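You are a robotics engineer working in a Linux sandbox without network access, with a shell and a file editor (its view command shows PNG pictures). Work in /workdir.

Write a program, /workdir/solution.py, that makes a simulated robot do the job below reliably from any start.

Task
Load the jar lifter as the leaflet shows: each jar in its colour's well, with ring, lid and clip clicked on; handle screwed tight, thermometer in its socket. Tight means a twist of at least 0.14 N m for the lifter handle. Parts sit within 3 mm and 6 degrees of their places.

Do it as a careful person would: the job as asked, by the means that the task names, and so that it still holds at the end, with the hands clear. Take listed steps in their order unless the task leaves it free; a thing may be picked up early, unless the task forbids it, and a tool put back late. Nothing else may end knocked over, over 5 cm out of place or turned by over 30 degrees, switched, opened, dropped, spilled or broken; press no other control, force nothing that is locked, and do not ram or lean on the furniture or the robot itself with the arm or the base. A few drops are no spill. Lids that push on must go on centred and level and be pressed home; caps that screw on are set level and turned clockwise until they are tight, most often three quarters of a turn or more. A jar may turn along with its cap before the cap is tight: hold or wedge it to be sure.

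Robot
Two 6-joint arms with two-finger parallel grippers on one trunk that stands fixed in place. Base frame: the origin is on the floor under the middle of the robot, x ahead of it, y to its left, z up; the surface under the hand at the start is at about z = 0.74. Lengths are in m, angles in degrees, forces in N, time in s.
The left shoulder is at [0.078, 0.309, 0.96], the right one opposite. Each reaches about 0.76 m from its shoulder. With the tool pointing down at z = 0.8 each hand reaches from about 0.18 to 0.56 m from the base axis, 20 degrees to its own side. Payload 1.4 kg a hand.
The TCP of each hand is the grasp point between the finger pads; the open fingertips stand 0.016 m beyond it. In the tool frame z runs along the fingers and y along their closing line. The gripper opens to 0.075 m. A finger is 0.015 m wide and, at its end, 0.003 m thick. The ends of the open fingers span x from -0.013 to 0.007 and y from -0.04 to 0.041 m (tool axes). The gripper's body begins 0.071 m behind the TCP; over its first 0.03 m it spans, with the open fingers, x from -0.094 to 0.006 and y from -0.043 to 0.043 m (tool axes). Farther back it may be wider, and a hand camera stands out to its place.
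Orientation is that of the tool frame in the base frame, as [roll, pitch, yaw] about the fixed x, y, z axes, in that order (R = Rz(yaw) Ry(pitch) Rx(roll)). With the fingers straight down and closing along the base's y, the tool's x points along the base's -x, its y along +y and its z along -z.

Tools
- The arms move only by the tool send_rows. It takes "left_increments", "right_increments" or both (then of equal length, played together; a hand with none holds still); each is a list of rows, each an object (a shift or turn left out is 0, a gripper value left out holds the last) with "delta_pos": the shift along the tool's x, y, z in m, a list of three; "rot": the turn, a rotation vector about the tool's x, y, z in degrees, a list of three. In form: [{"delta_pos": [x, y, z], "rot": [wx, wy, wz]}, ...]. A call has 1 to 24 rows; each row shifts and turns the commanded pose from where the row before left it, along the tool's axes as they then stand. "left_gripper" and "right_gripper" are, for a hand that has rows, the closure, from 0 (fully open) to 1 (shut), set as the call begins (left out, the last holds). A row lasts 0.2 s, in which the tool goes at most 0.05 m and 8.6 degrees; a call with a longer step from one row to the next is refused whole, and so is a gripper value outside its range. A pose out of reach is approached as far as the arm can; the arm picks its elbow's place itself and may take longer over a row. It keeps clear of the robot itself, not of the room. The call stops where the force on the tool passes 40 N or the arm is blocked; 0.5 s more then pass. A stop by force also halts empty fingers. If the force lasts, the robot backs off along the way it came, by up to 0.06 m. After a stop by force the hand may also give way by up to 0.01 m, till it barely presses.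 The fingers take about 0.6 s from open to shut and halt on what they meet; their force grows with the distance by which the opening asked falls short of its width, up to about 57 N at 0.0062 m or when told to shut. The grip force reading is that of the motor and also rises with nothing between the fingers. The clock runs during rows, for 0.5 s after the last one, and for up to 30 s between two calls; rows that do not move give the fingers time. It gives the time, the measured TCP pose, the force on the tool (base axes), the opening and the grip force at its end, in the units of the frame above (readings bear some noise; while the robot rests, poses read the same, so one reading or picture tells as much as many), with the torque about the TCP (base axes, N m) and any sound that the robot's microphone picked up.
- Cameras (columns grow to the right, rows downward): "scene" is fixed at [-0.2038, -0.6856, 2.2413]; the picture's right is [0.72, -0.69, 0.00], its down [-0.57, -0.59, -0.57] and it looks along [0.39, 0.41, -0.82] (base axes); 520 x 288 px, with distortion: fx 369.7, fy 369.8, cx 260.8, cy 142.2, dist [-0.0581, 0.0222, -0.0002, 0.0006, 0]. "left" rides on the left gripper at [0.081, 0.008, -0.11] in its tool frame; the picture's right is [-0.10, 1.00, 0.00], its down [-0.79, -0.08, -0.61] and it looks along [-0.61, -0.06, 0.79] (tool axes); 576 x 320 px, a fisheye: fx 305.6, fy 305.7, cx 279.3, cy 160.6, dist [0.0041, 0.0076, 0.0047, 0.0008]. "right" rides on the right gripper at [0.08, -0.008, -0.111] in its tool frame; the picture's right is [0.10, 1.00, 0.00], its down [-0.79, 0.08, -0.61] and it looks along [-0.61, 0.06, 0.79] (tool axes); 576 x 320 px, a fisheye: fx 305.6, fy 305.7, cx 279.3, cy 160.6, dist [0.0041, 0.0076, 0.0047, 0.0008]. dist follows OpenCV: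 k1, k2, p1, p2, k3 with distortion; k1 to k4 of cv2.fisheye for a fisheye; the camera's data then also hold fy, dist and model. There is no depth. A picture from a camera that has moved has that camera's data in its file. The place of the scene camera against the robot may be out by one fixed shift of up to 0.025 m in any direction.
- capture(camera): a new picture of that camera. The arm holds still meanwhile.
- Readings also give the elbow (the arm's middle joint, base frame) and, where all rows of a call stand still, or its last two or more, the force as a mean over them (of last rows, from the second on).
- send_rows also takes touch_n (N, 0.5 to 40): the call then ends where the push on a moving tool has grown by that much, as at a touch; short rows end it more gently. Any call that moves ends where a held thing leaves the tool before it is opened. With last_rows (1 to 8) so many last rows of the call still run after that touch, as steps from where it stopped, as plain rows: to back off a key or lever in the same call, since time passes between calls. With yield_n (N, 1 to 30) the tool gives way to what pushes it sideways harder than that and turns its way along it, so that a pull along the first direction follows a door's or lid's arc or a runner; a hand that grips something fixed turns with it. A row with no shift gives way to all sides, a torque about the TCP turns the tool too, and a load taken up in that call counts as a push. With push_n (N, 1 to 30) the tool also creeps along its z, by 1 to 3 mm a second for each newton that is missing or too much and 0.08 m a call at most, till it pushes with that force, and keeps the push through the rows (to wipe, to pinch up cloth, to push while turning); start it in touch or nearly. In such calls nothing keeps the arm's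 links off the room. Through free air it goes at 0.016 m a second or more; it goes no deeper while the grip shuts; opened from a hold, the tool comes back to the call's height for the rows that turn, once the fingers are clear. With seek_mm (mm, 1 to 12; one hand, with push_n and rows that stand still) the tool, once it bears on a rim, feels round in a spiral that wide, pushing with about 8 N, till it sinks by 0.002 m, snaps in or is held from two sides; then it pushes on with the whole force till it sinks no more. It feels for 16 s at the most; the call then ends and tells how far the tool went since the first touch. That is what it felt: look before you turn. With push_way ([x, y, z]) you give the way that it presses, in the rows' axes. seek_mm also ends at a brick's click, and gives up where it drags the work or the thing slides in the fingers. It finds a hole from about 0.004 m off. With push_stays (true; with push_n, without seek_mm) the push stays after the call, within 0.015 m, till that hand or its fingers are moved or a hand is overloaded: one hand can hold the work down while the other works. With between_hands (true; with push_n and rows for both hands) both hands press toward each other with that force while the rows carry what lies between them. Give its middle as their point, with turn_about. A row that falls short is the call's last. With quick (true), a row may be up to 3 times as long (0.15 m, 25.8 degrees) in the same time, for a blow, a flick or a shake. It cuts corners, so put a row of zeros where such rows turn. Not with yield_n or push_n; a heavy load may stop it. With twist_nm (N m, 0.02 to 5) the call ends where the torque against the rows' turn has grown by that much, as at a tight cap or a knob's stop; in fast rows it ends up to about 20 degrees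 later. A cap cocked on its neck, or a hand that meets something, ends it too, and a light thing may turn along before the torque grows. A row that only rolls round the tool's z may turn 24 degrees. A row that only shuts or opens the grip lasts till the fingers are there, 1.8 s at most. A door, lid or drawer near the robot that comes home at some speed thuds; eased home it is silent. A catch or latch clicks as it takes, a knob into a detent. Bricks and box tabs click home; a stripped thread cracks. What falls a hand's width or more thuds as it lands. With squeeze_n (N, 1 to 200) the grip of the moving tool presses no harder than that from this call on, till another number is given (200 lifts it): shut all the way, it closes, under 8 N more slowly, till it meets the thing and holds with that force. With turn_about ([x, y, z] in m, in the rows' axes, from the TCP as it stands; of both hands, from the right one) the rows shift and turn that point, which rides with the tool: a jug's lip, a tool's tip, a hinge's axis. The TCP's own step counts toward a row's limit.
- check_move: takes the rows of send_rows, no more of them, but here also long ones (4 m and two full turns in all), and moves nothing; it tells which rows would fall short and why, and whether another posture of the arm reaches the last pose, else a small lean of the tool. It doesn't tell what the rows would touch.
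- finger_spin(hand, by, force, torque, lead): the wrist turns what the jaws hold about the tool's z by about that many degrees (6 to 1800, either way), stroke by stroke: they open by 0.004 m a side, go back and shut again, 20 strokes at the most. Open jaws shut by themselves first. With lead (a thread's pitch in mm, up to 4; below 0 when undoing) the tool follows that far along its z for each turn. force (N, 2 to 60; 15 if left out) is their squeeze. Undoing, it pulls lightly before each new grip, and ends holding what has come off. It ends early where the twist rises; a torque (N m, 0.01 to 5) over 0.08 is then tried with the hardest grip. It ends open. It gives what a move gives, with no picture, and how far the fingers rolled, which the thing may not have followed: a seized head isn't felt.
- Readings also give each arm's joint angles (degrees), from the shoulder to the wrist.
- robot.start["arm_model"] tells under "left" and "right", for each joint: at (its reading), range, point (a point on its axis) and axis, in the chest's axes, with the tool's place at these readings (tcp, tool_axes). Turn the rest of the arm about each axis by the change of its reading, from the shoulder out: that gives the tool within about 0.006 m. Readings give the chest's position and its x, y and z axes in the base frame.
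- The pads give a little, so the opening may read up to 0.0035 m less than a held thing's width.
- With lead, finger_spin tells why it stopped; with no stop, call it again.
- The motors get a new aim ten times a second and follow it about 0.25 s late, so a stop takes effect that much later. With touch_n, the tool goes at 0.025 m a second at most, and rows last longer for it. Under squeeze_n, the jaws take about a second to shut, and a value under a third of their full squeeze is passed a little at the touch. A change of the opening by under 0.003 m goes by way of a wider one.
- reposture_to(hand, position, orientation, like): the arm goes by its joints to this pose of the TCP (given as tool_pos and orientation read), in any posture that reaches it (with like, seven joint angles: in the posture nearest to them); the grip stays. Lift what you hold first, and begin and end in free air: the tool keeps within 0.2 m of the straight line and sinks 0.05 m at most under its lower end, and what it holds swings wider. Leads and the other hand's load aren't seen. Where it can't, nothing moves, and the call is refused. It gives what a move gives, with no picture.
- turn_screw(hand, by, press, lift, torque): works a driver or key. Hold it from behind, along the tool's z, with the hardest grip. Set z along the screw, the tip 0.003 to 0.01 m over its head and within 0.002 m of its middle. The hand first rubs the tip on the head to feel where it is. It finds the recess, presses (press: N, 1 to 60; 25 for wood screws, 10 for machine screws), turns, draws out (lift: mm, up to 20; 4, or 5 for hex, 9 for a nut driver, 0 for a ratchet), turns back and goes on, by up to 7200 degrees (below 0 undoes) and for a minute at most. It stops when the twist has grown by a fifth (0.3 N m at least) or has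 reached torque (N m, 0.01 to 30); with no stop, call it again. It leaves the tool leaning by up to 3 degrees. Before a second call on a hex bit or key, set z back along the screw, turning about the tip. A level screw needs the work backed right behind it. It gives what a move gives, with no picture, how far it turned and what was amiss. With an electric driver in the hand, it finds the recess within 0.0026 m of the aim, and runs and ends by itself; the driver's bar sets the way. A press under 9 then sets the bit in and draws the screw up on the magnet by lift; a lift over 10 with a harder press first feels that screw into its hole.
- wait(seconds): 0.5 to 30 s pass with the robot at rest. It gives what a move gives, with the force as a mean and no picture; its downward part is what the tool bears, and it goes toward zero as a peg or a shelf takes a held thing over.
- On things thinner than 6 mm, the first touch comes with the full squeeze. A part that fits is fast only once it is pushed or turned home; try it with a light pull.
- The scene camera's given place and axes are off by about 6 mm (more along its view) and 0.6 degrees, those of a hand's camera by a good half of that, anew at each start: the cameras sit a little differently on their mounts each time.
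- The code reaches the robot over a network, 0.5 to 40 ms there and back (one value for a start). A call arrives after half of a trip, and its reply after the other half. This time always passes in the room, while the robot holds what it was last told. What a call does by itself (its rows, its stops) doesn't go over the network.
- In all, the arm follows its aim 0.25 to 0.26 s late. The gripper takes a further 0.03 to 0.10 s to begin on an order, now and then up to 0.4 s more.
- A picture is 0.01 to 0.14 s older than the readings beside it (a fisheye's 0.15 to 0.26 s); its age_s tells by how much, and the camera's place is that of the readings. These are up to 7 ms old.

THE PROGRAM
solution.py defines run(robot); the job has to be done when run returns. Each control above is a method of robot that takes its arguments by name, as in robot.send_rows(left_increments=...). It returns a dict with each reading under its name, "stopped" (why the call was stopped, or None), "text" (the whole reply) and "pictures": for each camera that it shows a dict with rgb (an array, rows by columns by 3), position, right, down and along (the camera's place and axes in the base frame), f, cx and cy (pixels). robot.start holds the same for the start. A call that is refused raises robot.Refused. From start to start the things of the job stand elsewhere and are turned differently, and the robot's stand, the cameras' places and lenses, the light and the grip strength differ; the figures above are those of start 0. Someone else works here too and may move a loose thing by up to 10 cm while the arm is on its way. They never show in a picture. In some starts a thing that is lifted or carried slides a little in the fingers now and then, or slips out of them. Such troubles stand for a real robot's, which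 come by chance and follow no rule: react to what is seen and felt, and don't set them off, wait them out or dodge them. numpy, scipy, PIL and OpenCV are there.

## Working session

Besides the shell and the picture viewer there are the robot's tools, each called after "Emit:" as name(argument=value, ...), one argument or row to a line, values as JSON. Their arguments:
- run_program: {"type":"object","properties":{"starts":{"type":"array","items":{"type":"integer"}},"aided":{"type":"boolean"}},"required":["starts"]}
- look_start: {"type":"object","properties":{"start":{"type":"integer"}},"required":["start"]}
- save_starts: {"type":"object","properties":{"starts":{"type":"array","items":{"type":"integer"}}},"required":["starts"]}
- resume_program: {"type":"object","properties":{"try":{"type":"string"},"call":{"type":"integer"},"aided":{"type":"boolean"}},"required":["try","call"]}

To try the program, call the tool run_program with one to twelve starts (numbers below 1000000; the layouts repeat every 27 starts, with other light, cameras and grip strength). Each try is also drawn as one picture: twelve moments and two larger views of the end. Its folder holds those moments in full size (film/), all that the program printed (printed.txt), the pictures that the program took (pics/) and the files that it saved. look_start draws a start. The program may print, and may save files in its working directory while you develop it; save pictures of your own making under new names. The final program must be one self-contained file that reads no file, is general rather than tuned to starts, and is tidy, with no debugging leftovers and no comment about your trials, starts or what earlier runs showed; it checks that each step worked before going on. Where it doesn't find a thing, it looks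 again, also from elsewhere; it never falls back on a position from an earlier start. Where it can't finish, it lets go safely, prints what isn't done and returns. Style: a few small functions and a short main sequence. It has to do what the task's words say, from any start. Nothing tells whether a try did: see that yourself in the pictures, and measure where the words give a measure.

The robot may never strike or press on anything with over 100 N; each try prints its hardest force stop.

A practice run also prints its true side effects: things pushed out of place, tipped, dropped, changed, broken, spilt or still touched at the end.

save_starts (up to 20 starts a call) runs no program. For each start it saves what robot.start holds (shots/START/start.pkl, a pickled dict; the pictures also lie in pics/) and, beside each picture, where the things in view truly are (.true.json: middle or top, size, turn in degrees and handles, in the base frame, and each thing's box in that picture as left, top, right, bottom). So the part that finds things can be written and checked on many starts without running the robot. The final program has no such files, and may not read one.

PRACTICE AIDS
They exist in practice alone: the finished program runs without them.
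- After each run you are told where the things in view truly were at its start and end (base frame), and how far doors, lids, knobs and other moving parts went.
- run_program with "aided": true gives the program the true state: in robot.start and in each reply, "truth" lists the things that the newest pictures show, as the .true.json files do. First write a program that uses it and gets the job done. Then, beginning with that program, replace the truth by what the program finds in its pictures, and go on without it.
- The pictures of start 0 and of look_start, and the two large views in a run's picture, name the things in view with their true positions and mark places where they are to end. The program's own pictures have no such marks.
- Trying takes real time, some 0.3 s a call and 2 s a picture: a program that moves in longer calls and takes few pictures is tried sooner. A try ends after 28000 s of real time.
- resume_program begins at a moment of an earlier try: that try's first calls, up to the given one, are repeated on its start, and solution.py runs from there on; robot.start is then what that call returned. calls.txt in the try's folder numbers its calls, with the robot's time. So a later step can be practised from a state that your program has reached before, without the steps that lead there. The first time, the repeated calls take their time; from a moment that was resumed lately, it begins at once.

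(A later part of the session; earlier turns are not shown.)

```bash
cd /workdir; cat src/j_skills.py src/l_job.py
```

```text
# ------------------------------------------------------------------------------------- handling


def approach(arm, thing, tool, opening):
    """Bring a hand to a pose that is given in a thing's frame, looking on the way."""
    arm.other.travel(arm.other.home)
    arm.travel(backed(thing.pose() @ tool), opening)
    watch(arm, thing)
    arm.glide(raised(thing.pose() @ tool, 20 if thing.extent < 55 or opening < 40 else 35))
    watch(arm, thing)
    if arm.room(arm.joints_to(thing.pose() @ tool), opening, [thing]).min() < -4:
        raise Setback(f"the way to the {thing.kind} isn't free after all")
    arm.glide(thing.pose() @ tool, 4)
    for n in range(3):
        twitched = arm.settle(thing.pose() @ tool, [1.3, 1.3, 0.8, 2, 2, 3], tries=4)
        if n and not twitched:
            break
        arm.look(thing)


def clasp(arm, width, squeeze):
    """Shut the fingers; False if they don't meet something of this width."""
    arm.grip(0, squeeze)
    return abs(arm.opening + 1 - width) < 3.5


def pick(part, grasp, chances=0):
    """Take a part up; chances is how often the arm may try to fit it by this grasp."""
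    arm = grasp.arm
    approach(arm, part, grasp.tool, grasp.hold.opening)
    if not clasp(arm, grasp.hold.width, 20 if part.kind == "ring" else 200):
        part.fallen = True
        raise Setback(f"the fingers missed the {part.kind}")
    centring = arm.pose() @ shift(y=-(inverse(arm.pose()) @ part.pose() @ grasp.tool)[1, 3]) @ inverse(arm.pose())
    arm.held, arm.chances = part.put(arm, centring @ part.pose(), [1.5, 0.4, 1.5, 1.5, 3, 1.5], arm.pose()), chances
    arm.glide(shift(z=45) @ arm.pose(), 5)
    watch(arm)


def let_go(arm):
    arm.send([arm.joints])
    arm.grip(min(75, arm.opening + 11))


def release(arm, pose, spread, eye):
    """Let go of the held part, which should then rest at this pose, and draw back; True if it is seen there."""
    part, arm.held = arm.held.put(arm.world, pose, spread), None
    let_go(arm)
    arm.glide(raised(arm.pose(), 30), 5)
    seen = eye.look(arm.world.lifter, part)[1]
    arm.glide(arm.pose() @ shift(z=-45))
    return eye.look(arm.world.lifter, part)[1] or seen


def put_down(arm, leans=None):
    """Set the held part on the table, as nearly upright as it can, where it is easy to take up again."""
    part = arm.held
    _, pose, drop = best_place(arm, leans)
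    arm.other.travel(arm.other.home)
    arm.travel(shift(z=drop + 35) @ pose @ inverse(arm.grasp()))
    watch(arm)
    arm.glide(shift(z=drop) @ pose @ inverse(arm.grasp()), 3, free=False)
    arm.follow([arm.dipped(arm.joints, max(0, (part.pose() - pose)[2, 3] - drop + 2))], free=False)
    release(arm, shift(*spot(part.pose() - pose)[:2]) @ pose, [3, 3, 0.1, 0.1, 0.1, 0.1], arm)
    if part.askew(pose):
        part.fallen = arm.world.stale = True
    else:
        watch(arm, part.lay(part.pose(), 5))


def drag(arm, shove):
    """Move the tool along the table, with no more force than it takes."""
    start, way, gone, force = arm.pose(), shove / size(shove), 0, 0
    while gone < size(shove) and force < 14:
        arm.follow([arm.joints_to(shift(*way * (gone + 5)) @ start) + arm.windup(force * way, spot(arm.pose()))], free=False)
        before, gone = gone, max(gone, spot(arm.pose() - start) @ way)
        force += gone < before + 2
    return gone * way


def haul(lifter, way, blockers):
    """Clear the lifter's way, or if it is clear, drag the lifter along it by its socket."""
    if blockers:
        return lift_away(blockers[0])
    lifter.shoves += 1
    spins, leans = np.arange(0, 360, 6), np.arange(0, 55, 5)
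    grips = shift(*SOCKET, 34) @ turn("z", spins)[:, None] @ turn("y", -leans) @ DOWN @ shift(3, 0, -7)
    start, end = lifter.pose() @ grips, shift(*way) @ lifter.pose() @ grips
    costs = {arm: efforts(arm, start, 33, (leans / 50) ** 2, []) + efforts(arm, end, 33, 0, [t for t in lifter.world.things if t.rides_on(lifter)])
             for arm in lifter.world.arms}
    cost, arm, grip = cheapest((cost.min(), arm, grips.reshape(-1, 4, 4)[cost.argmin()]) for arm, cost in costs.items())
    if cost == NEVER:
        return
    approach(arm, lifter, grip, 33)
    if not clasp(arm, 18, 200):
        raise Setback("the fingers missed the lifter")
    lifter.lay(shift(*drag(arm, way)) @ lifter.pose(), 10)
    let_go(arm)
    arm.glide(raised(arm.pose(), 40), 5)
    lifter.world.stale = True


def rake(thing):
    """Push a thing nearer; where the fingers fall short, send for the thermometer to reach it with."""
    world, thing.shoves = thing.world, thing.shoves + 1
    cost, tool, shove, arm = cheapest(best_shove(arm, thing) for arm in world.arms if not arm.other.held)
    short = remoteness(thing, shove) > 700 and not arm.held and thing.kind not in ("thermometer", "block")
    world.errand, arm.chances = behind(thing) if short else None, 0
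    if short:
        return
    if cost > remoteness(thing, shove) + 40:
        raise Setback(f"the {thing.kind} can't be drawn nearer")
    approach(arm, thing, inverse(thing.pose()) @ tool, 0)
    drag(arm, shove)
    arm.glide(shift(*-4 * shove / size(shove)) @ arm.pose(), 2, free=False)
    withdraw(arm)
    world.stale = True


def lift_away(part):
    grasp = best_grasp(part, part.pose())
    return pick(part, grasp) if grasp.cost < NEVER else uncover(part)


def uncover(part):
    """Make room for a grasp: move the thing that is most in its way, or else draw the part nearer."""
    others = [thing for thing in part.world.loose(HOLDS) if thing is not part]
    if part.kind in RODS or part.shoves > 1:
        others += [block for block in part.world.loose(["block"]) if not block.shoves]
    grasp = best_grasp(part, part.pose(), skip=others)
    hand = moved(part.pose() @ grasp.tool, probes(grasp.hold.opening))
    others.sort(key=lambda thing: thing.gap(moved(inverse(thing.pose()), hand)).min())
    for other in burdens(part) + others[:3] * (grasp.cost < NEVER).item():
        if other.kind not in HOLDS:
            return rake(other)
        grasp = best_grasp(other, other.pose())
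        if grasp.cost < NEVER:
            return pick(other, grasp)
    rake(part)


def take_up(world, seat):
    """Take up a part for a seat: by a grasp that can fit it if there is a good one, or else to set it down better."""
    parts = world.loose([seat.kind])
    parts = [part for part in parts if size(spot(part.pose() - seat.pose())) < 40] or parts
    if not parts:
        raise Missing(f"no {seat.kind} is to be seen")
    leans = leans_at(parts[0], seat.pose())
    least = min(costs.min() for costs in leans.values())
    if least == NEVER:
        raise Setback(f"the seat for the {seat.kind} is out of reach")
    for prior, limit, chances in ((leans, least + 1.5 + seat.detours, 2), (None, NEVER, 0)):
        grasps = [(best_grasp(part, part.pose(), prior), part) for part in parts if not burdens(part)]
        for grasp, part in sorted(grasps, key=lambda pair: pair[0].cost):
            if grasp.cost < limit:
                seat.detours += not chances
                return pick(part, grasp, chances)
    uncover(min(parts, key=remoteness))


def withdraw(arm):
    """Take a hand clear of the work; it keeps a part that it still holds."""
    if arm.held:
        part, arm.held = arm.held, None
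        arm.send([arm.joints] * 8)
        if arm.opening > 1.5:
            arm.held = part
        else:
            over_lifter = size(middle(part) - middle(arm.world.lifter)) < 100
            part.lay(part.pose() if over_lifter else shift(*middle(part)) @ LIES[part.kind][0], 5).fallen = True
    elif arm.opening > 1.5:
        let_go(arm)
    arm.glide(shift(z=35) @ arm.pose(), 4, free=False)
    if not arm.held:
        arm.travel(arm.home)


# -------------------------------------------------------------------------------------- the job


def advance(world, seat):
    """Take the next step toward filling a seat."""
    arm = next((arm for arm in world.arms if arm.held), None)
    way, blockers = best_haul(world.lifter)
    for part in world.loose([seat.kind]):
        if part.kind == "handle" and part.pose()[2, 2] > 0.9 and not part.fallen:  # only its stud keeps it upright
            seat.part = part
    if world.stale and not arm:
        survey(world)
    elif seat.part:
        if seat.kind == "handle":
            tighten(world, seat)
        seat.take(seat.part)
        seat.done = True
    elif arm and arm.chances and world.errand:
        rake(seat.base)
    elif arm and arm.chances:
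        insert(arm, seat)
    elif arm:
        put_down(arm, leans_at(arm.held, seat.pose()) if arm.held.kind == seat.kind else None)
    elif way.any() and world.lifter.shoves < 4:
        haul(world.lifter, way, blockers)
    else:
        take_up(world, seat)


def fill(world, seat):
    """Work on a seat until it is done, starting afresh after each setback; False if it can't be done."""
    setbacks, shaken = 0, False
    for _ in range(60):
        try:
            for arm in world.arms if shaken else ():
                withdraw(arm)
            shaken = False
            advance(world, world.errand or seat)
        except Setback as setback:
            print("Setback:", setback)
            setbacks, shaken, world.stale, world.errand = setbacks + setback.weight, True, True, None
        if seat.done or setbacks > 8:
            break
    return seat.done


def get_bearings(world):
    """Calibrate the arms and find the things, beginning anew if the lifter is moved meanwhile."""
    prior = world.state, world.cov, list(world.things)
    for _ in range(5):
        try:
            calibrate(world)
            survey(world)
            return True
        except Setback as setback:
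            print("Setback:", setback)
            world.state, world.cov, world.things[:] = prior
    return False


def clear_away(world):
    """Set down what is still held, and take both hands away."""
    for arm in world.arms * 2:
        try:
            if arm.held:
                put_down(arm)
            withdraw(arm)
        except Setback as setback:
            print("Setback:", setback)


def run(robot):
    world = World()
    for side in SHOULDER:
        Arm(robot, world, side)
    going = get_bearings(world)
    seats = seats_in_order(world)
    try:
        for seat in seats:
            going = going and fill(world, seat)
    finally:
        clear_away(world)
        undone = [f"{seat.kind} on the {seat.base.kind}" for seat in seats if not seat.done]
        print("Not done: " + ", ".join(undone) if undone else "The lifter is loaded.")
```

```bash
cd /workdir; cat src/k_fit.py
```

```text
# -------------------------------------------------------------------------------------- fitting

TIGHT = 0.2  # N m as read; this leaves room for the joints' friction


def aim(arm, seat, look):
    """Bring the held part to where a dip of the shoulder takes it onto its seat."""
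    for _ in range(3):
        look()
        if seat.height(arm.held) < seat.entry + 1:
            arm.glide(shift(z=seat.entry + 6 - seat.height(arm.held)) @ arm.pose(), 2)
            look()
        hover = arm.frames_at(arm.dipped(arm.joints_to(seat.tool(arm, seat.entry)), -4))[6]
        aside, spin = 1.5 if seat.kind in RODS else 0.7, 3 if seat.kind == "clip" else 15
        if not arm.settle(hover, [aside, aside, 2.5, 1.8, 1.8, spin], arm.grasp(), 4):
            return


def rub(arm, seat, force, radius):
    """Slide the held part round in a spiral, so lightly that it drops into its seat in passing."""
    radii = np.linspace(1, 5 if seat.kind in RODS else radius, 44)
    spiral = shift(*spot(turn("z", 42 * np.arange(44)) @ shift(radii)).T)
    path = arm.joints_to(spiral @ seat.tool(arm, min(seat.height(arm.held), seat.entry)))
    arm.follow(path + arm.windup([0, 0, -force], spot(arm.held.pose())), free=False)


def catch_thread(arm, seat, look):
    """Turn the handle on its stud; True if it then withstands a light pull."""
    start = seat.spin
    for turned in (20, 40, 60):
        seat.spin = start @ turn("z", -turned)
        arm.glide(seat.tool(arm, 2), 4, free=False)
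    arm.glide(seat.tool(arm, seat.entry + 4), 1.5, free=False)
    seat.spin = start
    look()
    return seat.height(arm.held) < seat.entry - 1.5


def press_home(arm, seat, look):
    """Lower the held part and press on it, no further than to a click; True if it is down."""
    arm.glide(seat.tool(arm, -3), 1.5, free=False)
    for force in np.linspace(0, seat.push, 2 + seat.push // 6)[1:]:
        if "snap" not in arm.heard:
            arm.press(force, spot(arm.held.pose()))
    leeway = 8.5 if seat.kind in ("ring", "clip") else min(6, seat.entry / 2)
    return seat.miss(arm.held) < (9 if seat.kind in ("clip", "thermometer") else 5) and abs(seat.height(arm.held)) < leeway


def click_on(arm, seat, look):
    """Press a clip down and rub it about till it clicks. It may yet click as it is eased off, and then lifts its jar."""
    press_home(arm, seat, look)
    if "snap" not in arm.heard:
        rub(arm, seat, 4, 4)
    if "snap" not in arm.heard:
        arm.glide(seat.tool(arm, 7), 1.5, free=False)
    return "snap" in arm.heard and press_home(arm, seat, look)


def sway(arm):
    """Try to move the held rod to both sides, and tell how far its foot went in all."""
    start, feet = arm.pose(), []
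    for side in (16, -16, 0):
        arm.glide(start @ shift(y=side), 3, free=False)
        feet.append(spot(arm.held.pose()))
    return size(feet[1] - feet[0])


def sink_in(arm, seat, look):
    """Lower the thermometer; True if the socket is felt to hold it, for beside the socket it would go down as far."""
    arm.glide(seat.tool(arm, 9), 1.5, free=False)
    return sway(arm) < 15 and press_home(arm, seat, look)


def feel_in(arm, seat, things, eye):
    """Dip and rub the held part on its seat; True once it is in."""
    part, arm.heard = arm.held, ""
    finish = {"handle": catch_thread, "clip": click_on, "thermometer": sink_in}.get(part.kind, press_home)

    def look():
        for hand in dict.fromkeys([arm, eye]):
            hand.look(*things)

    def entered():
        if eye is not arm:
            part.jolt(0.4)
            eye.look(*things)
        return seat.height(part) < seat.entry - 2.5 and seat.miss(part) < 5

    for force, radius in [(1, 3), (0.6, 5), (1.4, 4), (0.8, 3), (0.3, 5)][:3 if eye is arm else 5]:
        if eye is not arm and not observe(eye, spot(seat.pose() @ shift(z=seat.entry)), things):
            raise Setback(f"the {part.kind} isn't seen over its seat")
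        aim(arm, seat, look)
        if seat.miss(part) < 5:
            arm.follow(arm.dipped(arm.joints, np.linspace(2, seat.height(part) - seat.entry + 7, 6)), free=False)
            if (entered() or rub(arm, seat, force, radius) or entered()) and finish(arm, seat, look):
                return True
            arm.glide(shift(z=seat.entry + 6 - seat.height(part)) @ arm.pose(), 2)
        part.jolt(2 * (eye is not arm))
    return False


def inspect(arm, seat, part):
    """Look at a part from two sides; True if it sits in its place."""
    part.put(part.base, seat.pose(), [2, 2, 3, 4, 4, 0.01])
    things = [*dict.fromkeys([arm.world.lifter, seat.base, part])]
    return observe(arm, spot(seat.pose() @ shift(z=seat.entry)), things) and seat.holds(part)


def insert(arm, seat):
    """Put the held part in its seat. The other hand watches a rod's foot, a seat that the part hides, or a second try."""
    part, arm.chances = arm.held, arm.chances - 1
    things = [*dict.fromkeys([arm.world.lifter, seat.base, part])]
    cost, pose, _ = spun(arm, seat.pose(), 10 * (part.kind == "handle"))
    if cost == NEVER:
        raise Setback(f"the {part.kind} can't be fitted as it is held")
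    seat.spin = inverse(seat.pose()) @ pose
    arm.other.travel(arm.other.home)
    arm.travel(seat.tool(arm, seat.entry + 25))
    eye = arm if watch(arm, *things[:-1]) and part.kind not in RODS and arm.chances else arm.other
    arm.glide(seat.tool(arm, seat.entry + 7), 4)
    if not feel_in(arm, seat, things, eye):
        part.jolt(3)
        raise Setback(f"the {part.kind} won't go into its seat")
    proud = 4.5 * (part.kind == "handle")
    seat.part = part if part.kind in ("handle", "clip") else None
    seen = release(arm, seat.pose() @ shift(z=proud), [1.5, 1.5, 2.5, 4, 4, 0.01], eye)
    if not (seat.part or seen and seat.holds(part) or inspect(eye, seat, part)):
        raise Setback(f"the {part.kind} doesn't sit right")
    seat.take(part, proud)


def stroke(arm, seat, tool, span, squeeze):
    """Turn the handle clockwise, with a grip that slips before the lifter turns; tells the twist at the end."""
    handle, twists = seat.part, []
    arm.glide(seat.pose() @ tool, 10)
    watch(arm, seat.base, handle)
    arm.settle(handle.pose() @ tool, [1, 1, 2, 2, 2, 5], tries=3)
    if not clasp(arm, holds("handle")[0].width, squeeze):
        seat.part = None
        handle.put(arm.world, handle.pose(), 1).fallen = True
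        raise Setback("the fingers missed the handle")
    for turned in (span - 54, span - 36, span - 18, span):
        arm.glide(handle.pose() @ turn("z", -turned) @ tool, free=False)
        twists.append(arm.reply[arm.side + "_torque"][2])
    let_go(arm)
    seat.take(handle, max(0, seat.height(handle) - span / 400))
    return np.mean(twists)


def tighten(world, seat):
    """Screw the handle down, in the longest strokes that an arm makes with ease; grip harder while it slips."""
    hold, options, squeeze = holds("handle")[0], [], 20
    seat.take(seat.part, np.clip(seat.height(seat.part), 0, 4.5))
    for arm in world.arms:
        costs = efforts(arm, seat.pose() @ hold.tools, hold.opening, hold.fitting, [seat.part])
        for steps in (21, 18, 15, 12):
            cost = swept(costs, steps)
            options.append((cost.min() + 20 / steps, arm, hold.tools.reshape(-1, 4, 4)[cost.argmin()], 6 * steps))
    cost, arm, tool, span = cheapest(options)
    if cost == NEVER:
        raise Setback("the handle is out of reach")
    arm.other.travel(arm.other.home)
    arm.travel(raised(seat.pose() @ tool, 40), hold.opening)
    watch(arm, world.lifter, seat.part)
    for _ in range(2700 // span):
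        twist = stroke(arm, seat, tool, span, squeeze)
        squeeze += 2 * (twist > TIGHT / 2)
        if twist > TIGHT:
            break
    arm.glide(raised(arm.pose(), 40), 5)
    if twist <= TIGHT or not inspect(arm, seat, seat.part):
        raise Setback("the handle doesn't get tight")
```

```bash
cd /workdir; ls runs | tr '\n' ' ' | tail -c 2500; cat exp/dev.py; cat tools/sub.py; cat tools/mk2.sh
```

```text
002_start1 004_start0 005_start0 006_start14 006_start2 006_start22 006_start5 007_start14 008_start14 008_start3 009_start1 009_start11 009_start15 009_start24 009_start6 009_start8 010_start2 010_start20 010_start7 010_start9 011_start2 011_start20 011_start7 012_start7 013_start19 013_start2 013_start7 014_start19 014_start2 014_start7 015_start0 015_start13 015_start9 016_start27 016_start31 016_start39 016_start40 016_start41 016_start42 016_start43 016_start44 016_start45 016_start48 016_start49 016_start53 017_start11 017_start21 017_start23 017_start25 018_start1 018_start13 018_start21 018_start24 018_start3 018_start5 019_start10 019_start20 019_start25 019_start6 019_start8 020_start25 021_start25 022_start18 023_start1 023_start11 023_start23 023_start7 024_start0 024_start1 024_start10 024_start15 024_start17 024_start18 024_start2 024_start20 024_start21 024_start3 024_start5 024_start9 025_start15 026_start15 027_start15 028_start54 028_start55 028_start56 028_start57 028_start58 028_start60 028_start62 028_start63 028_start64 028_start66 028_start75 028_start76 029_start1 029_start15 029_start18 029_start2 029_start22 029_start24 029_start25 029_start26 029_start3 029_start8 030_start100 030_start101 030_start104 030_start86 030_start88 030_start92 030_start94 030_start95 030_start96 030_start97 030_start98 030_start99 031_start105 031_start106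 031_start107 031_start108 031_start109 031_start110 031_start111 031_start112 031_start114 031_start116 031_start117 031_start118 032_start132 032_start133 032_start134 032_start135 032_start136 032_start137 032_start138 032_start139 032_start141 032_start143 032_start144 032_start145 033_start132 033_start133 033_start135 033_start137 033_start139 033_start141 033_start144 033_start147 033_start152 033_start154 033_start156 033_start157 034_start132 034_start133 034_start135 034_start144 034_start146 034_start148 034_start149 034_start150 034_start152 034_start154 034_start156 034_start157 
# ---- dev tail
import pickle, sys, traceback, copyreg, time, gzip
np.set_printoptions(precision=1,suppress=True,linewidth=200,floatmode='fixed',legacy='1.25')
FRUITS={k:v[0] for k,v in JARS.items()}
KIND={'jar lifter':'lifter','bottled plum jar':'plum jar','bottled apricot jar':'apricot jar','bottled gooseberry jar':'gooseberry jar','rubber ring':'ring','bottling lid':'lid','spring clip':'clip','lifter handle':'handle','bottling thermometer':'thermometer','ring board':'board','drilled block':'block'}
def true_pose(t):
    c=np.array(t['centre'])*1000-[0,0,TABLE];k=KIND[t['name']]
    return shift(*c)@turn('z',t['yaw'])@turn('x',t['tilt'] if k in('handle','thermometer') and t['tilt']>60 else 0)@shift(z=-t['size'][2]*500)
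def objects(w): return [w]+w.arms+[a.body for a in w.arms]+[a.fingers for a in w.arms]+w.things[:1]+w.stock
def freeze(w):
    O=objects(w);ids={id(o):i for i,o in enumerate(O)}
    A=[{k:(ids.get(id(v)) if k=='held' else v) for k,v in vars(a).items() if k not in('robot','world','body','fingers','reply')} for a in w.arms]
    T=[{k:(ids.get(id(v),0) if k=='base' else v) for k,v in vars(t).items() if k not in('world','solids','skin')} for t in O[3:]]
    return dict(stale=w.stale,state=w.state,cov=w.cov,arms=A,all=T,known=[ids[id(t)] for t in w.things],rng=w.random.bit_generator.state)
def unfreeze(d,robot):
    w=World();A=[Arm(robot,w,s) for s in SHOULDER];O=objects(w)
    for a,v in zip(A,d['arms']): vars(a).update(v);a.held=O[v['held']] if v['held'] else None;a.body.solids=gripper(round(a.opening))
    for t,v in zip(O[3:],d['all']): vars(t).update(v);t.base=O[v['base']]
    w.state,w.cov,w.things=d['state'],d['cov'],[O[i] for i in d['known']];w.random.bit_generator.state=d['rng'];w.stale=d.get('stale',False);return w
def nm(a):
    if isinstance(a,Thing): return a.kind+('%d'%(a.world.stock.index(a)%3) if a.kind in('ring','lid','clip') else '')
    if isinstance(a,Hand): return a.side[0].upper()
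    if isinstance(a,Picture): return 'pic'+nm(a.hand)
    if isinstance(a,Grasp): return '<%s w%d lean%.0f c%.1f>'%(nm(a.arm),a.hold.width,angle(-a.tool[2,0],-a.tool[2,2]),a.cost)
    if isinstance(a,Seat): return '['+a.kind+'/'+a.base.kind[:4]+']'
    if isinstance(a,np.ndarray): return str(spot(a).round().astype(int)) if a.shape==(4,4) else str(a) if a.size<9 else '..'
    if isinstance(a,(list,tuple)): return '('+' '.join(map(nm,a))+')' if len(a)<6 else '..'
    return '%.2f'%a if isinstance(a,float) else str(a) if isinstance(a,(int,str,bool,np.bool_,type(None))) else ''
def traced(f):
    def g(*a,**k):
        say('>',f.__name__,*map(nm,a))
        try: r=f(*a,**k)
        except Setback as e:
            if not hasattr(e,'told'): e.told=1;say('SETBACK',f.__name__,e)
            raise
        if r is not None: say('<',f.__name__,nm(r))
        return r
    return g
def instrument():
    G=globals()
    for n in 'rummage haul calibrate survey pick put_down observe insert inspect tighten rake uncover recover release fill clear_away review'.split():
        if n in G: G[n]=traced(G[n])
    winit=World.__init__
    def winit2(s): winit(s);SPY.w=s
    World.__init__=winit2
    def after(name,f):
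        g=G[name]
        def h(*a,**k):
            n=len(SPY.log);r=g(*a,**k);f(r,SPY.log[n:],*a);return r
        G[name]=h
    off=lambda seat,p:step_between(seat.pose(),p.pose())
    F=lambda a,r:np.array(r.get(a.side+'_mean force',r[a.side+'_force']))
    after('aim',lambda r,L,a,seat,*_:say('AIM',off(seat,a.held),'calls',len(L)))
    after('sway',lambda r,L,a:say('SWAY',r))
    after('rub',lambda r,L,a,seat,f,_:say('RUB',f,off(seat,a.held)))
    for n in('press_home','catch_thread'): after(n,lambda r,L,a,seat,*_:say('HOME',r,off(seat,a.held),'Fz',np.array([F(a,l[2])[2] for l in L]),a.heard))
    after('insert',lambda r,L,a,seat:say('SEATED',nm(seat),off(seat,seat.part)))
    after('stroke',lambda r,L,a,s,_,span,sq:say('STROKE',span,sq,[round(100*l[2][a.side+'_torque'][2]) for l in L if l[2][a.side+'_opening']<.034],terr(s.part),terr(s.base).split('at')[-1]))
    after('inspect',lambda r,L,a,seat,p:say('INSPECT',r,off(seat,p)))
    after('approach',lambda r,L,a,t,tool,o:say('AT',step_between(t.pose()@tool,a.pose()),'q',a.joints.round().astype(int),'cant%.0f'%np.degrees(np.arcsin(abs(a.pose()[2,1]))),'droop',a.droop))
    after('clasp',lambda r,L,a,w,sq:None if r else say('CLASP',w,a.opening))
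    after('best_shove',lambda r,L,a,t:say('SHOVE',nm(a),'r%.0f'%remoteness(t),'c%.0f'%r[0],r[2][:2],'tilt%.0f'%np.degrees(np.arccos(-r[1][2,2]))))
    find,sight0,init=Finder.find,sight,Match.__init__;last=[0]
    def init2(s,*a): init(s,*a);last.append(s)
    acc=Match.accept
    def acc2(s): acc(s);s.taken=1
    Match.accept=acc2
    merits=[0];check=Finder.check;Finder.check=lambda s,t:merits.append(check(s,t)) or merits[-1]
    def find2(s,t,*a,**k): del merits[1:];r=find(s,t,*a,**k);del last[:];say('FIND' if t.fallen else 'find',nm(t),r,'%.2f'%max(merits),terr(t,SPY.all[-200:]) if r else '');return r
    def sight2(p,t):
        b=t.pose();del last[:];r=sight0(p,t);j=len(last)>1 and hasattr(last[1],'taken');m=last[j]
        if m.seen>.1: say('JOLT m%.2f'%last[0].merit if j else ' see',nm(p.hand),nm(t),r,'m%.2f c%.2f s%.2f z%.1f'%(m.merit,m.colour,m.seen,size(m.z)),step_between(b,t.pose())[:5],terr(t))
        return r
    pinit=Picture.__init__
    def pinit2(s,data,hand):
        pickle.dump(dict(freeze(hand.world),cam=hand.side,pic=data,truth=SPY.truth),gzip.open('snap%04d.pkl'%SPY.n,'wb',1));pinit(s,data,hand)
    Picture.__init__=pinit2
    Finder.find,G['sight'],Match.__init__=find2,sight2,init2
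CAP=1800
class Spy:
    def __init__(s,robot):
        global SPY;SPY=s;s.r=robot;s.start=robot.start;s.Refused=robot.Refused;s.n=0;s.truth=robot.start.get('truth',[]);s.all=list(s.truth);s.w=None;s.t=0;s.log=[]
    def __getattr__(s,name):
        def call(**kw):
            if s.n>=CAP: raise RuntimeError('cap')
            r=getattr(s.r,name)(**kw);s.n+=1;s.t=r.get('time',s.t)
            if name=='capture':
                s.truth=r.get('truth') or [];s.all+=s.truth
            else:
                s.log.append((s.n,kw,{k:v for k,v in r.items() if k not in('pictures','truth')}))
                odd=[l for l in r['text'].split('\n') if 'out of reach' in l or not l.startswith(('left','right','chest','time','stops so','stopped'))]
                if odd or r['stopped']: say('  !!',(r['stopped'] or '')[:90],odd)
            return r
        return call
def say(*a): print('[%d]'%SPY.n,' '.join(' '.join('%.2f'%x if isinstance(x,float) else str(x) for x in a).split(' ')).replace('True','T').replace('False','F').replace('   ',' ').replace('  ',' ').replace('  ',' ').replace('[ ','['),file=open('log.txt','a'))
def terr(th,truth=None):
    T=[t for t in (truth or SPY.truth) if KIND.get(t['name'])==th.kind]
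    if not T: return nm(th.pose())
    c=spot(th.pose()@shift(z=T[0]['size'][2]*500));t=min(T,key=lambda t:size(np.array(t['centre'])*1000-[0,0,TABLE]-c));p=np.array(t['centre'])*1000-[0,0,TABLE]
    return 'err%s at%s t%s/%.1f y%.0f'%(c-p,p.round().astype(int),t['tilt'],np.degrees(np.arccos(min(1,th.pose()[2,2]))),t['yaw'])
def from_truth(w,spread=2.):
    TT=[]
    for t in SPY.all[::-1]:
        if t['name'] in KIND and not any(o['name']==t['name'] and np.allclose(o['centre'],t['centre'],atol=0.02) for o in TT): TT.append(t)
    for t in TT:
        k=KIND[t['name']];rod=k in('handle','thermometer');P=true_pose(t)
        if any(o.kind==k and size(spot(o.pose())-spot(P))<20 for o in w.things): continue
        w.things.append(Thing(w,k).put(w,P,[.3,.3,.05,.02,.02,.4] if k=='lifter' else [spread,spread,1,1,1,1] if rod else [spread,spread,.1,.05,.05,1.5 if k in('clip','block','board') else .01],P@shift(z=100*rod)))
main=run
def run(robot):
    instrument()
    try: main(Spy(robot))
    except Exception as e: say('cap' if str(e)=='cap' else traceback.format_exc()[-700:]);print(repr(e))
    pickle.dump(SPY.log,open('log.pkl','wb'));say('cpu',time.process_time())
def sub(f,a,b):
    f=f if '/' in f else __import__('glob').glob('/workdir/src/%s_*.py'%f)[0]
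    s=open(f).read();assert s.count(a)==1,(f,a,s.count(a));open(f,'w').write(s.replace(a,b))
#!/bin/bash
# mock on layouts, print condensed logs
cd /workdir; printf '%s\n' "$@" | xargs -P2 -I{} sh -c "timeout ${T:-280} python3 tools/mock2.py {} > /tmp/mockout{} 2>&1"
for n in "$@"; do echo "== $(tail -1 /tmp/mockout$n)"; grep -E "${G:-direct|pick|SETBACK|Error|cpu|observe}" /tmp/mock$n/log.txt | cut -c1-${C:-110} | head -${H:-14}; done
```

```bash
cd /workdir; head -c 700 runs/034_start133/calls.txt; echo; ls runs/034_start133 | grep -v snap | head; awk -F'[][]' '$2>=235 && $2<=275' runs/034_start133/log.txt | cut -c1-200; cat tools/raw.py; python3 tools/raw.py 034_start133 244 270
```

```text
1 3.1 s send_rows
2 8.5 s send_rows
3 9.9 s send_rows
4 9.9 s capture
5 12.9 s send_rows
6 14.7 s send_rows
7 14.7 s capture
8 17.7 s send_rows
9 17.7 s capture
10 22.0 s send_rows
11 22.0 s capture
12 26.1 s send_rows
13 26.1 s capture
14 31.9 s send_rows
15 37.2 s send_rows
16 38.2 s send_rows
17 38.2 s capture
18 43.9 s send_rows
19 46.7 s send_rows
20 46.7 s capture
21 52.4 s send_rows
22 56.4 s send_rows
23 61.8 s send_rows
24 65.5 s send_rows
25 65.5 s capture
26 68.6 s send_rows
27 68.6 s capture
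28 72.9 s send_rows
29 73.0 s capture
30 76.9 s send_rows
31 76.9 s capture
32 81.0 s send_rows
33 81.1 s capture
34 83.6 s send_rows
35 83.6 s capture
36 89.3 s send_rows
37 93.7 s send_rows
calls.txt
film
film.png
log.pkl
log.txt
pics
printed.txt
solution.py
[236]  see L lifter T m0.73 c0.59 s0.50 z3.3 [0.2 0.2 0.0 0.0 -0.0] err[-20.2 -0.2 0.0] at[367 30 21] t0/0.0 y40
[236]  see L apricot jar T m0.70 c0.61 s0.80 z0.5 [-0.0 0.1 -0.0 0.1 0.0] err[-19.8 -0.1 2.0] at[428 41 70] t0/0.1 y-1
[236] AIM [0.5 -0.4 18.5 -0.0 -0.1 -48.0] calls 0
[239] HOME T [0.7 0.8 1.2 0.2 0.1 -48.1] Fz [0.3 3.4] 
[239] > release L [408 41 12] .. L
[243]  see L lifter T m0.75 c0.61 s0.45 z1.0 [0.1 0.1 0.0 -0.0 -0.0] err[-20.1 -0.1 0.0] at[367 30 21] t0/0.0 y40
[243]  see L apricot jar T m0.75 c0.73 s0.90 z1.1 [1.1 -0.2 1.4 -0.7 -0.7] err[-19.6 0.4 1.9] at[428 41 53] t0/1.0 y-1
[245]  see L lifter T m0.78 c0.63 s0.39 z1.8 [-0.1 -0.1 0.0 0.0 -0.0] err[-20.6 -0.2 0.0] at[367 30 21] t0/0.0 y40
[245]  see L apricot jar T m0.66 c0.31 s0.91 z1.1 [0.1 -0.1 -0.2 -0.0 0.0] err[-19.5 0.3 1.7] at[428 41 53] t0/1.0 y-1
[245] < release T
[245] SEATED [apricot jar/lift] [0.0 -0.0 0.0 -0.0 0.0 -0.0]
[245] < fill T
[245] > fill [thermometer/lift]
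[245] > pick thermometer <R w13 lean35 c1.5> 0
[250]  see R thermometer T m0.67 c0.57 s0.82 z1.5 [1.0 -0.1 -0.8 -0.3 -0.0] err[-14.5 2.2 0.2] at[770 -250 12] t82/82.8 y3
[250]  see R block T m0.85 c0.54 s0.35 z0.5 [0.2 0.2 -0.0 0.0 0.0] err[-17.4 2.0 -0.0] at[675 -200 19] t0/0.0 y-90
[252] JOLT m0.60 R thermometer T m0.72 c0.47 s0.72 z1.6 [6.4 -0.1 -1.1 -0.4 0.0] err[-6.7 2.1 -0.3] at[770 -250 12] t82/82.3 y3
[252]  see R block T m0.69 c0.03 s0.28 z4.3 [0.4 -0.2 0.0 -0.0 -0.0] err[-16.9 1.8 -0.0] at[675 -200 19] t0/0.0 y-90
[258]  see R thermometer T m0.64 c0.33 s0.79 z1.5 [-2.1 0.2 0.5 0.3 0.1] err[-10.0 4.1 -0.9] at[770 -250 12] t82/82.6 y3
[263]  see R thermometer F m0.34 c0.34 s0.77 z3.4 [0.0 0.0 0.0 0.0 0.0] err[-42.0 -3.9 -0.9] at[802 -242 12] t82/82.6 y-153
[268]  see R thermometer F m0.38 c0.40 s0.76 z4.5 [0.0 0.0 0.0 0.0 0.0] err[-42.0 -3.9 -0.9] at[802 -242 12] t82/82.6 y-153
[268] AT [3.0 0.7 0.3 0.1 -0.7 -1.0] q [1 78 -52 -86 -2 6] cant7 droop [0.5 -0.4 4.9 0.1 -0.2 -0.3]
[269] CLASP 13 0.00
[269] SETBACK pick the fingers missed the thermometer
import pickle,sys
for n,kw,r in pickle.load(open('/workdir/runs/%s/log.pkl'%sys.argv[1],'rb')):
    if int(sys.argv[2])<=n<=int(sys.argv[3]):
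        s='left' if 'left_increments' in kw else 'right';j=r[s+'_joint angles'];g=kw.get(s+'_gripper')
        print(n,s[0],len(kw[s+'_increments']),'' if g is None else 'g%.0f'%(75-75*g),[round(1000*x) for x in r[s+'_tool_pos'][:2]]+[round(1000*r[s+'_tool_pos'][2]-740)],'op%.1f'%(1000*r[s+'_opening']),'ff%.0f'%r[s+'_finger_force'],'F',[round(x) for x in r.get(s+'_mean force',r[s+'_force'])],'T',[round(100*x) for x in r[s+'_torque']],j[:2]+j[3:],r.get('heard',''))
244 l 8  [423, 38, 164] op65.9 ff0 F [0, 0, -1] T [0, 0, 0] [35.2, 44.8, 58.8, 68.7, 91.1, 10.7] 
246 l 24  [368, 419, 233] op65.9 ff0 F [1, 0, 0] T [-2, 3, 4] [-21.3, 18.1, 84.5, 72.7, 91.1, 5.8] 
247 l 15  [222, 506, 266] op65.9 ff0 F [1, 1, 1] T [-2, -2, 2] [-51.6, 5.7, 92.4, 79.9, 91.3, 3.2] 
248 r 24 g23 [623, -429, 130] op23.0 ff0 F [-3, 0, 0] T [1, 1, -4] [-11.4, 42.2, 82.2, 9.0, 94.1, -4.0] 
249 r 9 g23 [718, -297, 113] op23.0 ff0 F [-3, 0, 0] T [0, 0, -2] [1.5, 56.7, 67.9, -3.1, 93.9, -4.0] 
251 r 13  [760, -301, 79] op23.0 ff0 F [-5, 0, 1] T [-1, -1, -5] [1.1, 72.6, 44.6, 3.8, 93.5, -4.7] 
253 r 9  [765, -305, 59] op23.0 ff0 F [-2, 0, 0] T [3, 0, 1] [0.6, 77.0, 40.4, 3.7, 92.9, -6.0] 
254 r 3  [765, -304, 62] op23.0 ff0 F [0, 0, 0] T [-2, 5, 3] [0.7, 76.9, 39.4, 5.2, 92.7, -5.5] 
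255 r 3  [763, -303, 50] op23.0 ff0 F [-4, 0, 1] T [0, 0, -2] [0.8, 78.4, 38.5, 5.6, 92.6, -6.2] 
256 r 4  [765, -303, 54] op23.0 ff0 F [2, 0, -1] T [-2, 4, -2] [0.8, 78.3, 37.9, 6.1, 92.5, -6.2] 
257 r 4  [765, -303, 55] op23.0 ff0 F [-2, 0, 0] T [3, 0, -3] [0.8, 78.2, 38.2, 5.6, 92.5, -6.9] 
259 r 4  [767, -303, 56] op23.0 ff0 F [1, 0, 0] T [-1, 1, 2] [0.7, 78.4, 38.1, 4.7, 92.4, -6.8] 
260 r 3  [766, -302, 51] op23.0 ff0 F [4, 0, 0] T [0, 2, -1] [0.8, 78.7, 38.6, 4.2, 92.5, -6.3] 
261 r 4  [763, -303, 51] op23.0 ff0 F [-1, 0, -1] T [3, 1, 0] [0.8, 78.2, 38.7, 5.8, 92.7, -6.3] 
262 r 3  [768, -303, 57] op23.0 ff0 F [0, 0, 0] T [3, 3, -1] [0.7, 78.3, 38.2, 4.4, 92.7, -5.9] 
264 r 3  [768, -303, 55] op23.0 ff0 F [3, 0, 0] T [-3, 0, 1] [0.7, 78.5, 38.3, 4.1, 92.6, -5.4] 
265 r 3  [768, -303, 55] op23.0 ff0 F [3, 0, -1] T [-4, 2, 1] [0.7, 78.5, 38.3, 4.1, 92.6, -5.4] 
266 r 3  [768, -304, 56] op23.0 ff0 F [0, 0, 0] T [3, 3, -1] [0.6, 78.3, 38.4, 4.2, 92.6, -5.6] 
267 r 3  [768, -302, 56] op23.0 ff0 F [2, 0, 0] T [2, -1, -1] [0.7, 78.4, 38.2, 4.2, 92.1, -5.9] 
269 r 7 g0 [768, -302, 58] op0.0 ff44 F [0, 0, 0] T [3, 1, -1] [0.7, 78.2, 38.2, 4.6, 92.2, -5.9] 
270 l 3  [222, 505, 266] op65.9 ff0 F [-1, -1, -1] T [1, 1, 0] [-51.5, 5.6, 92.6, 79.9, 90.9, 3.2] 
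```

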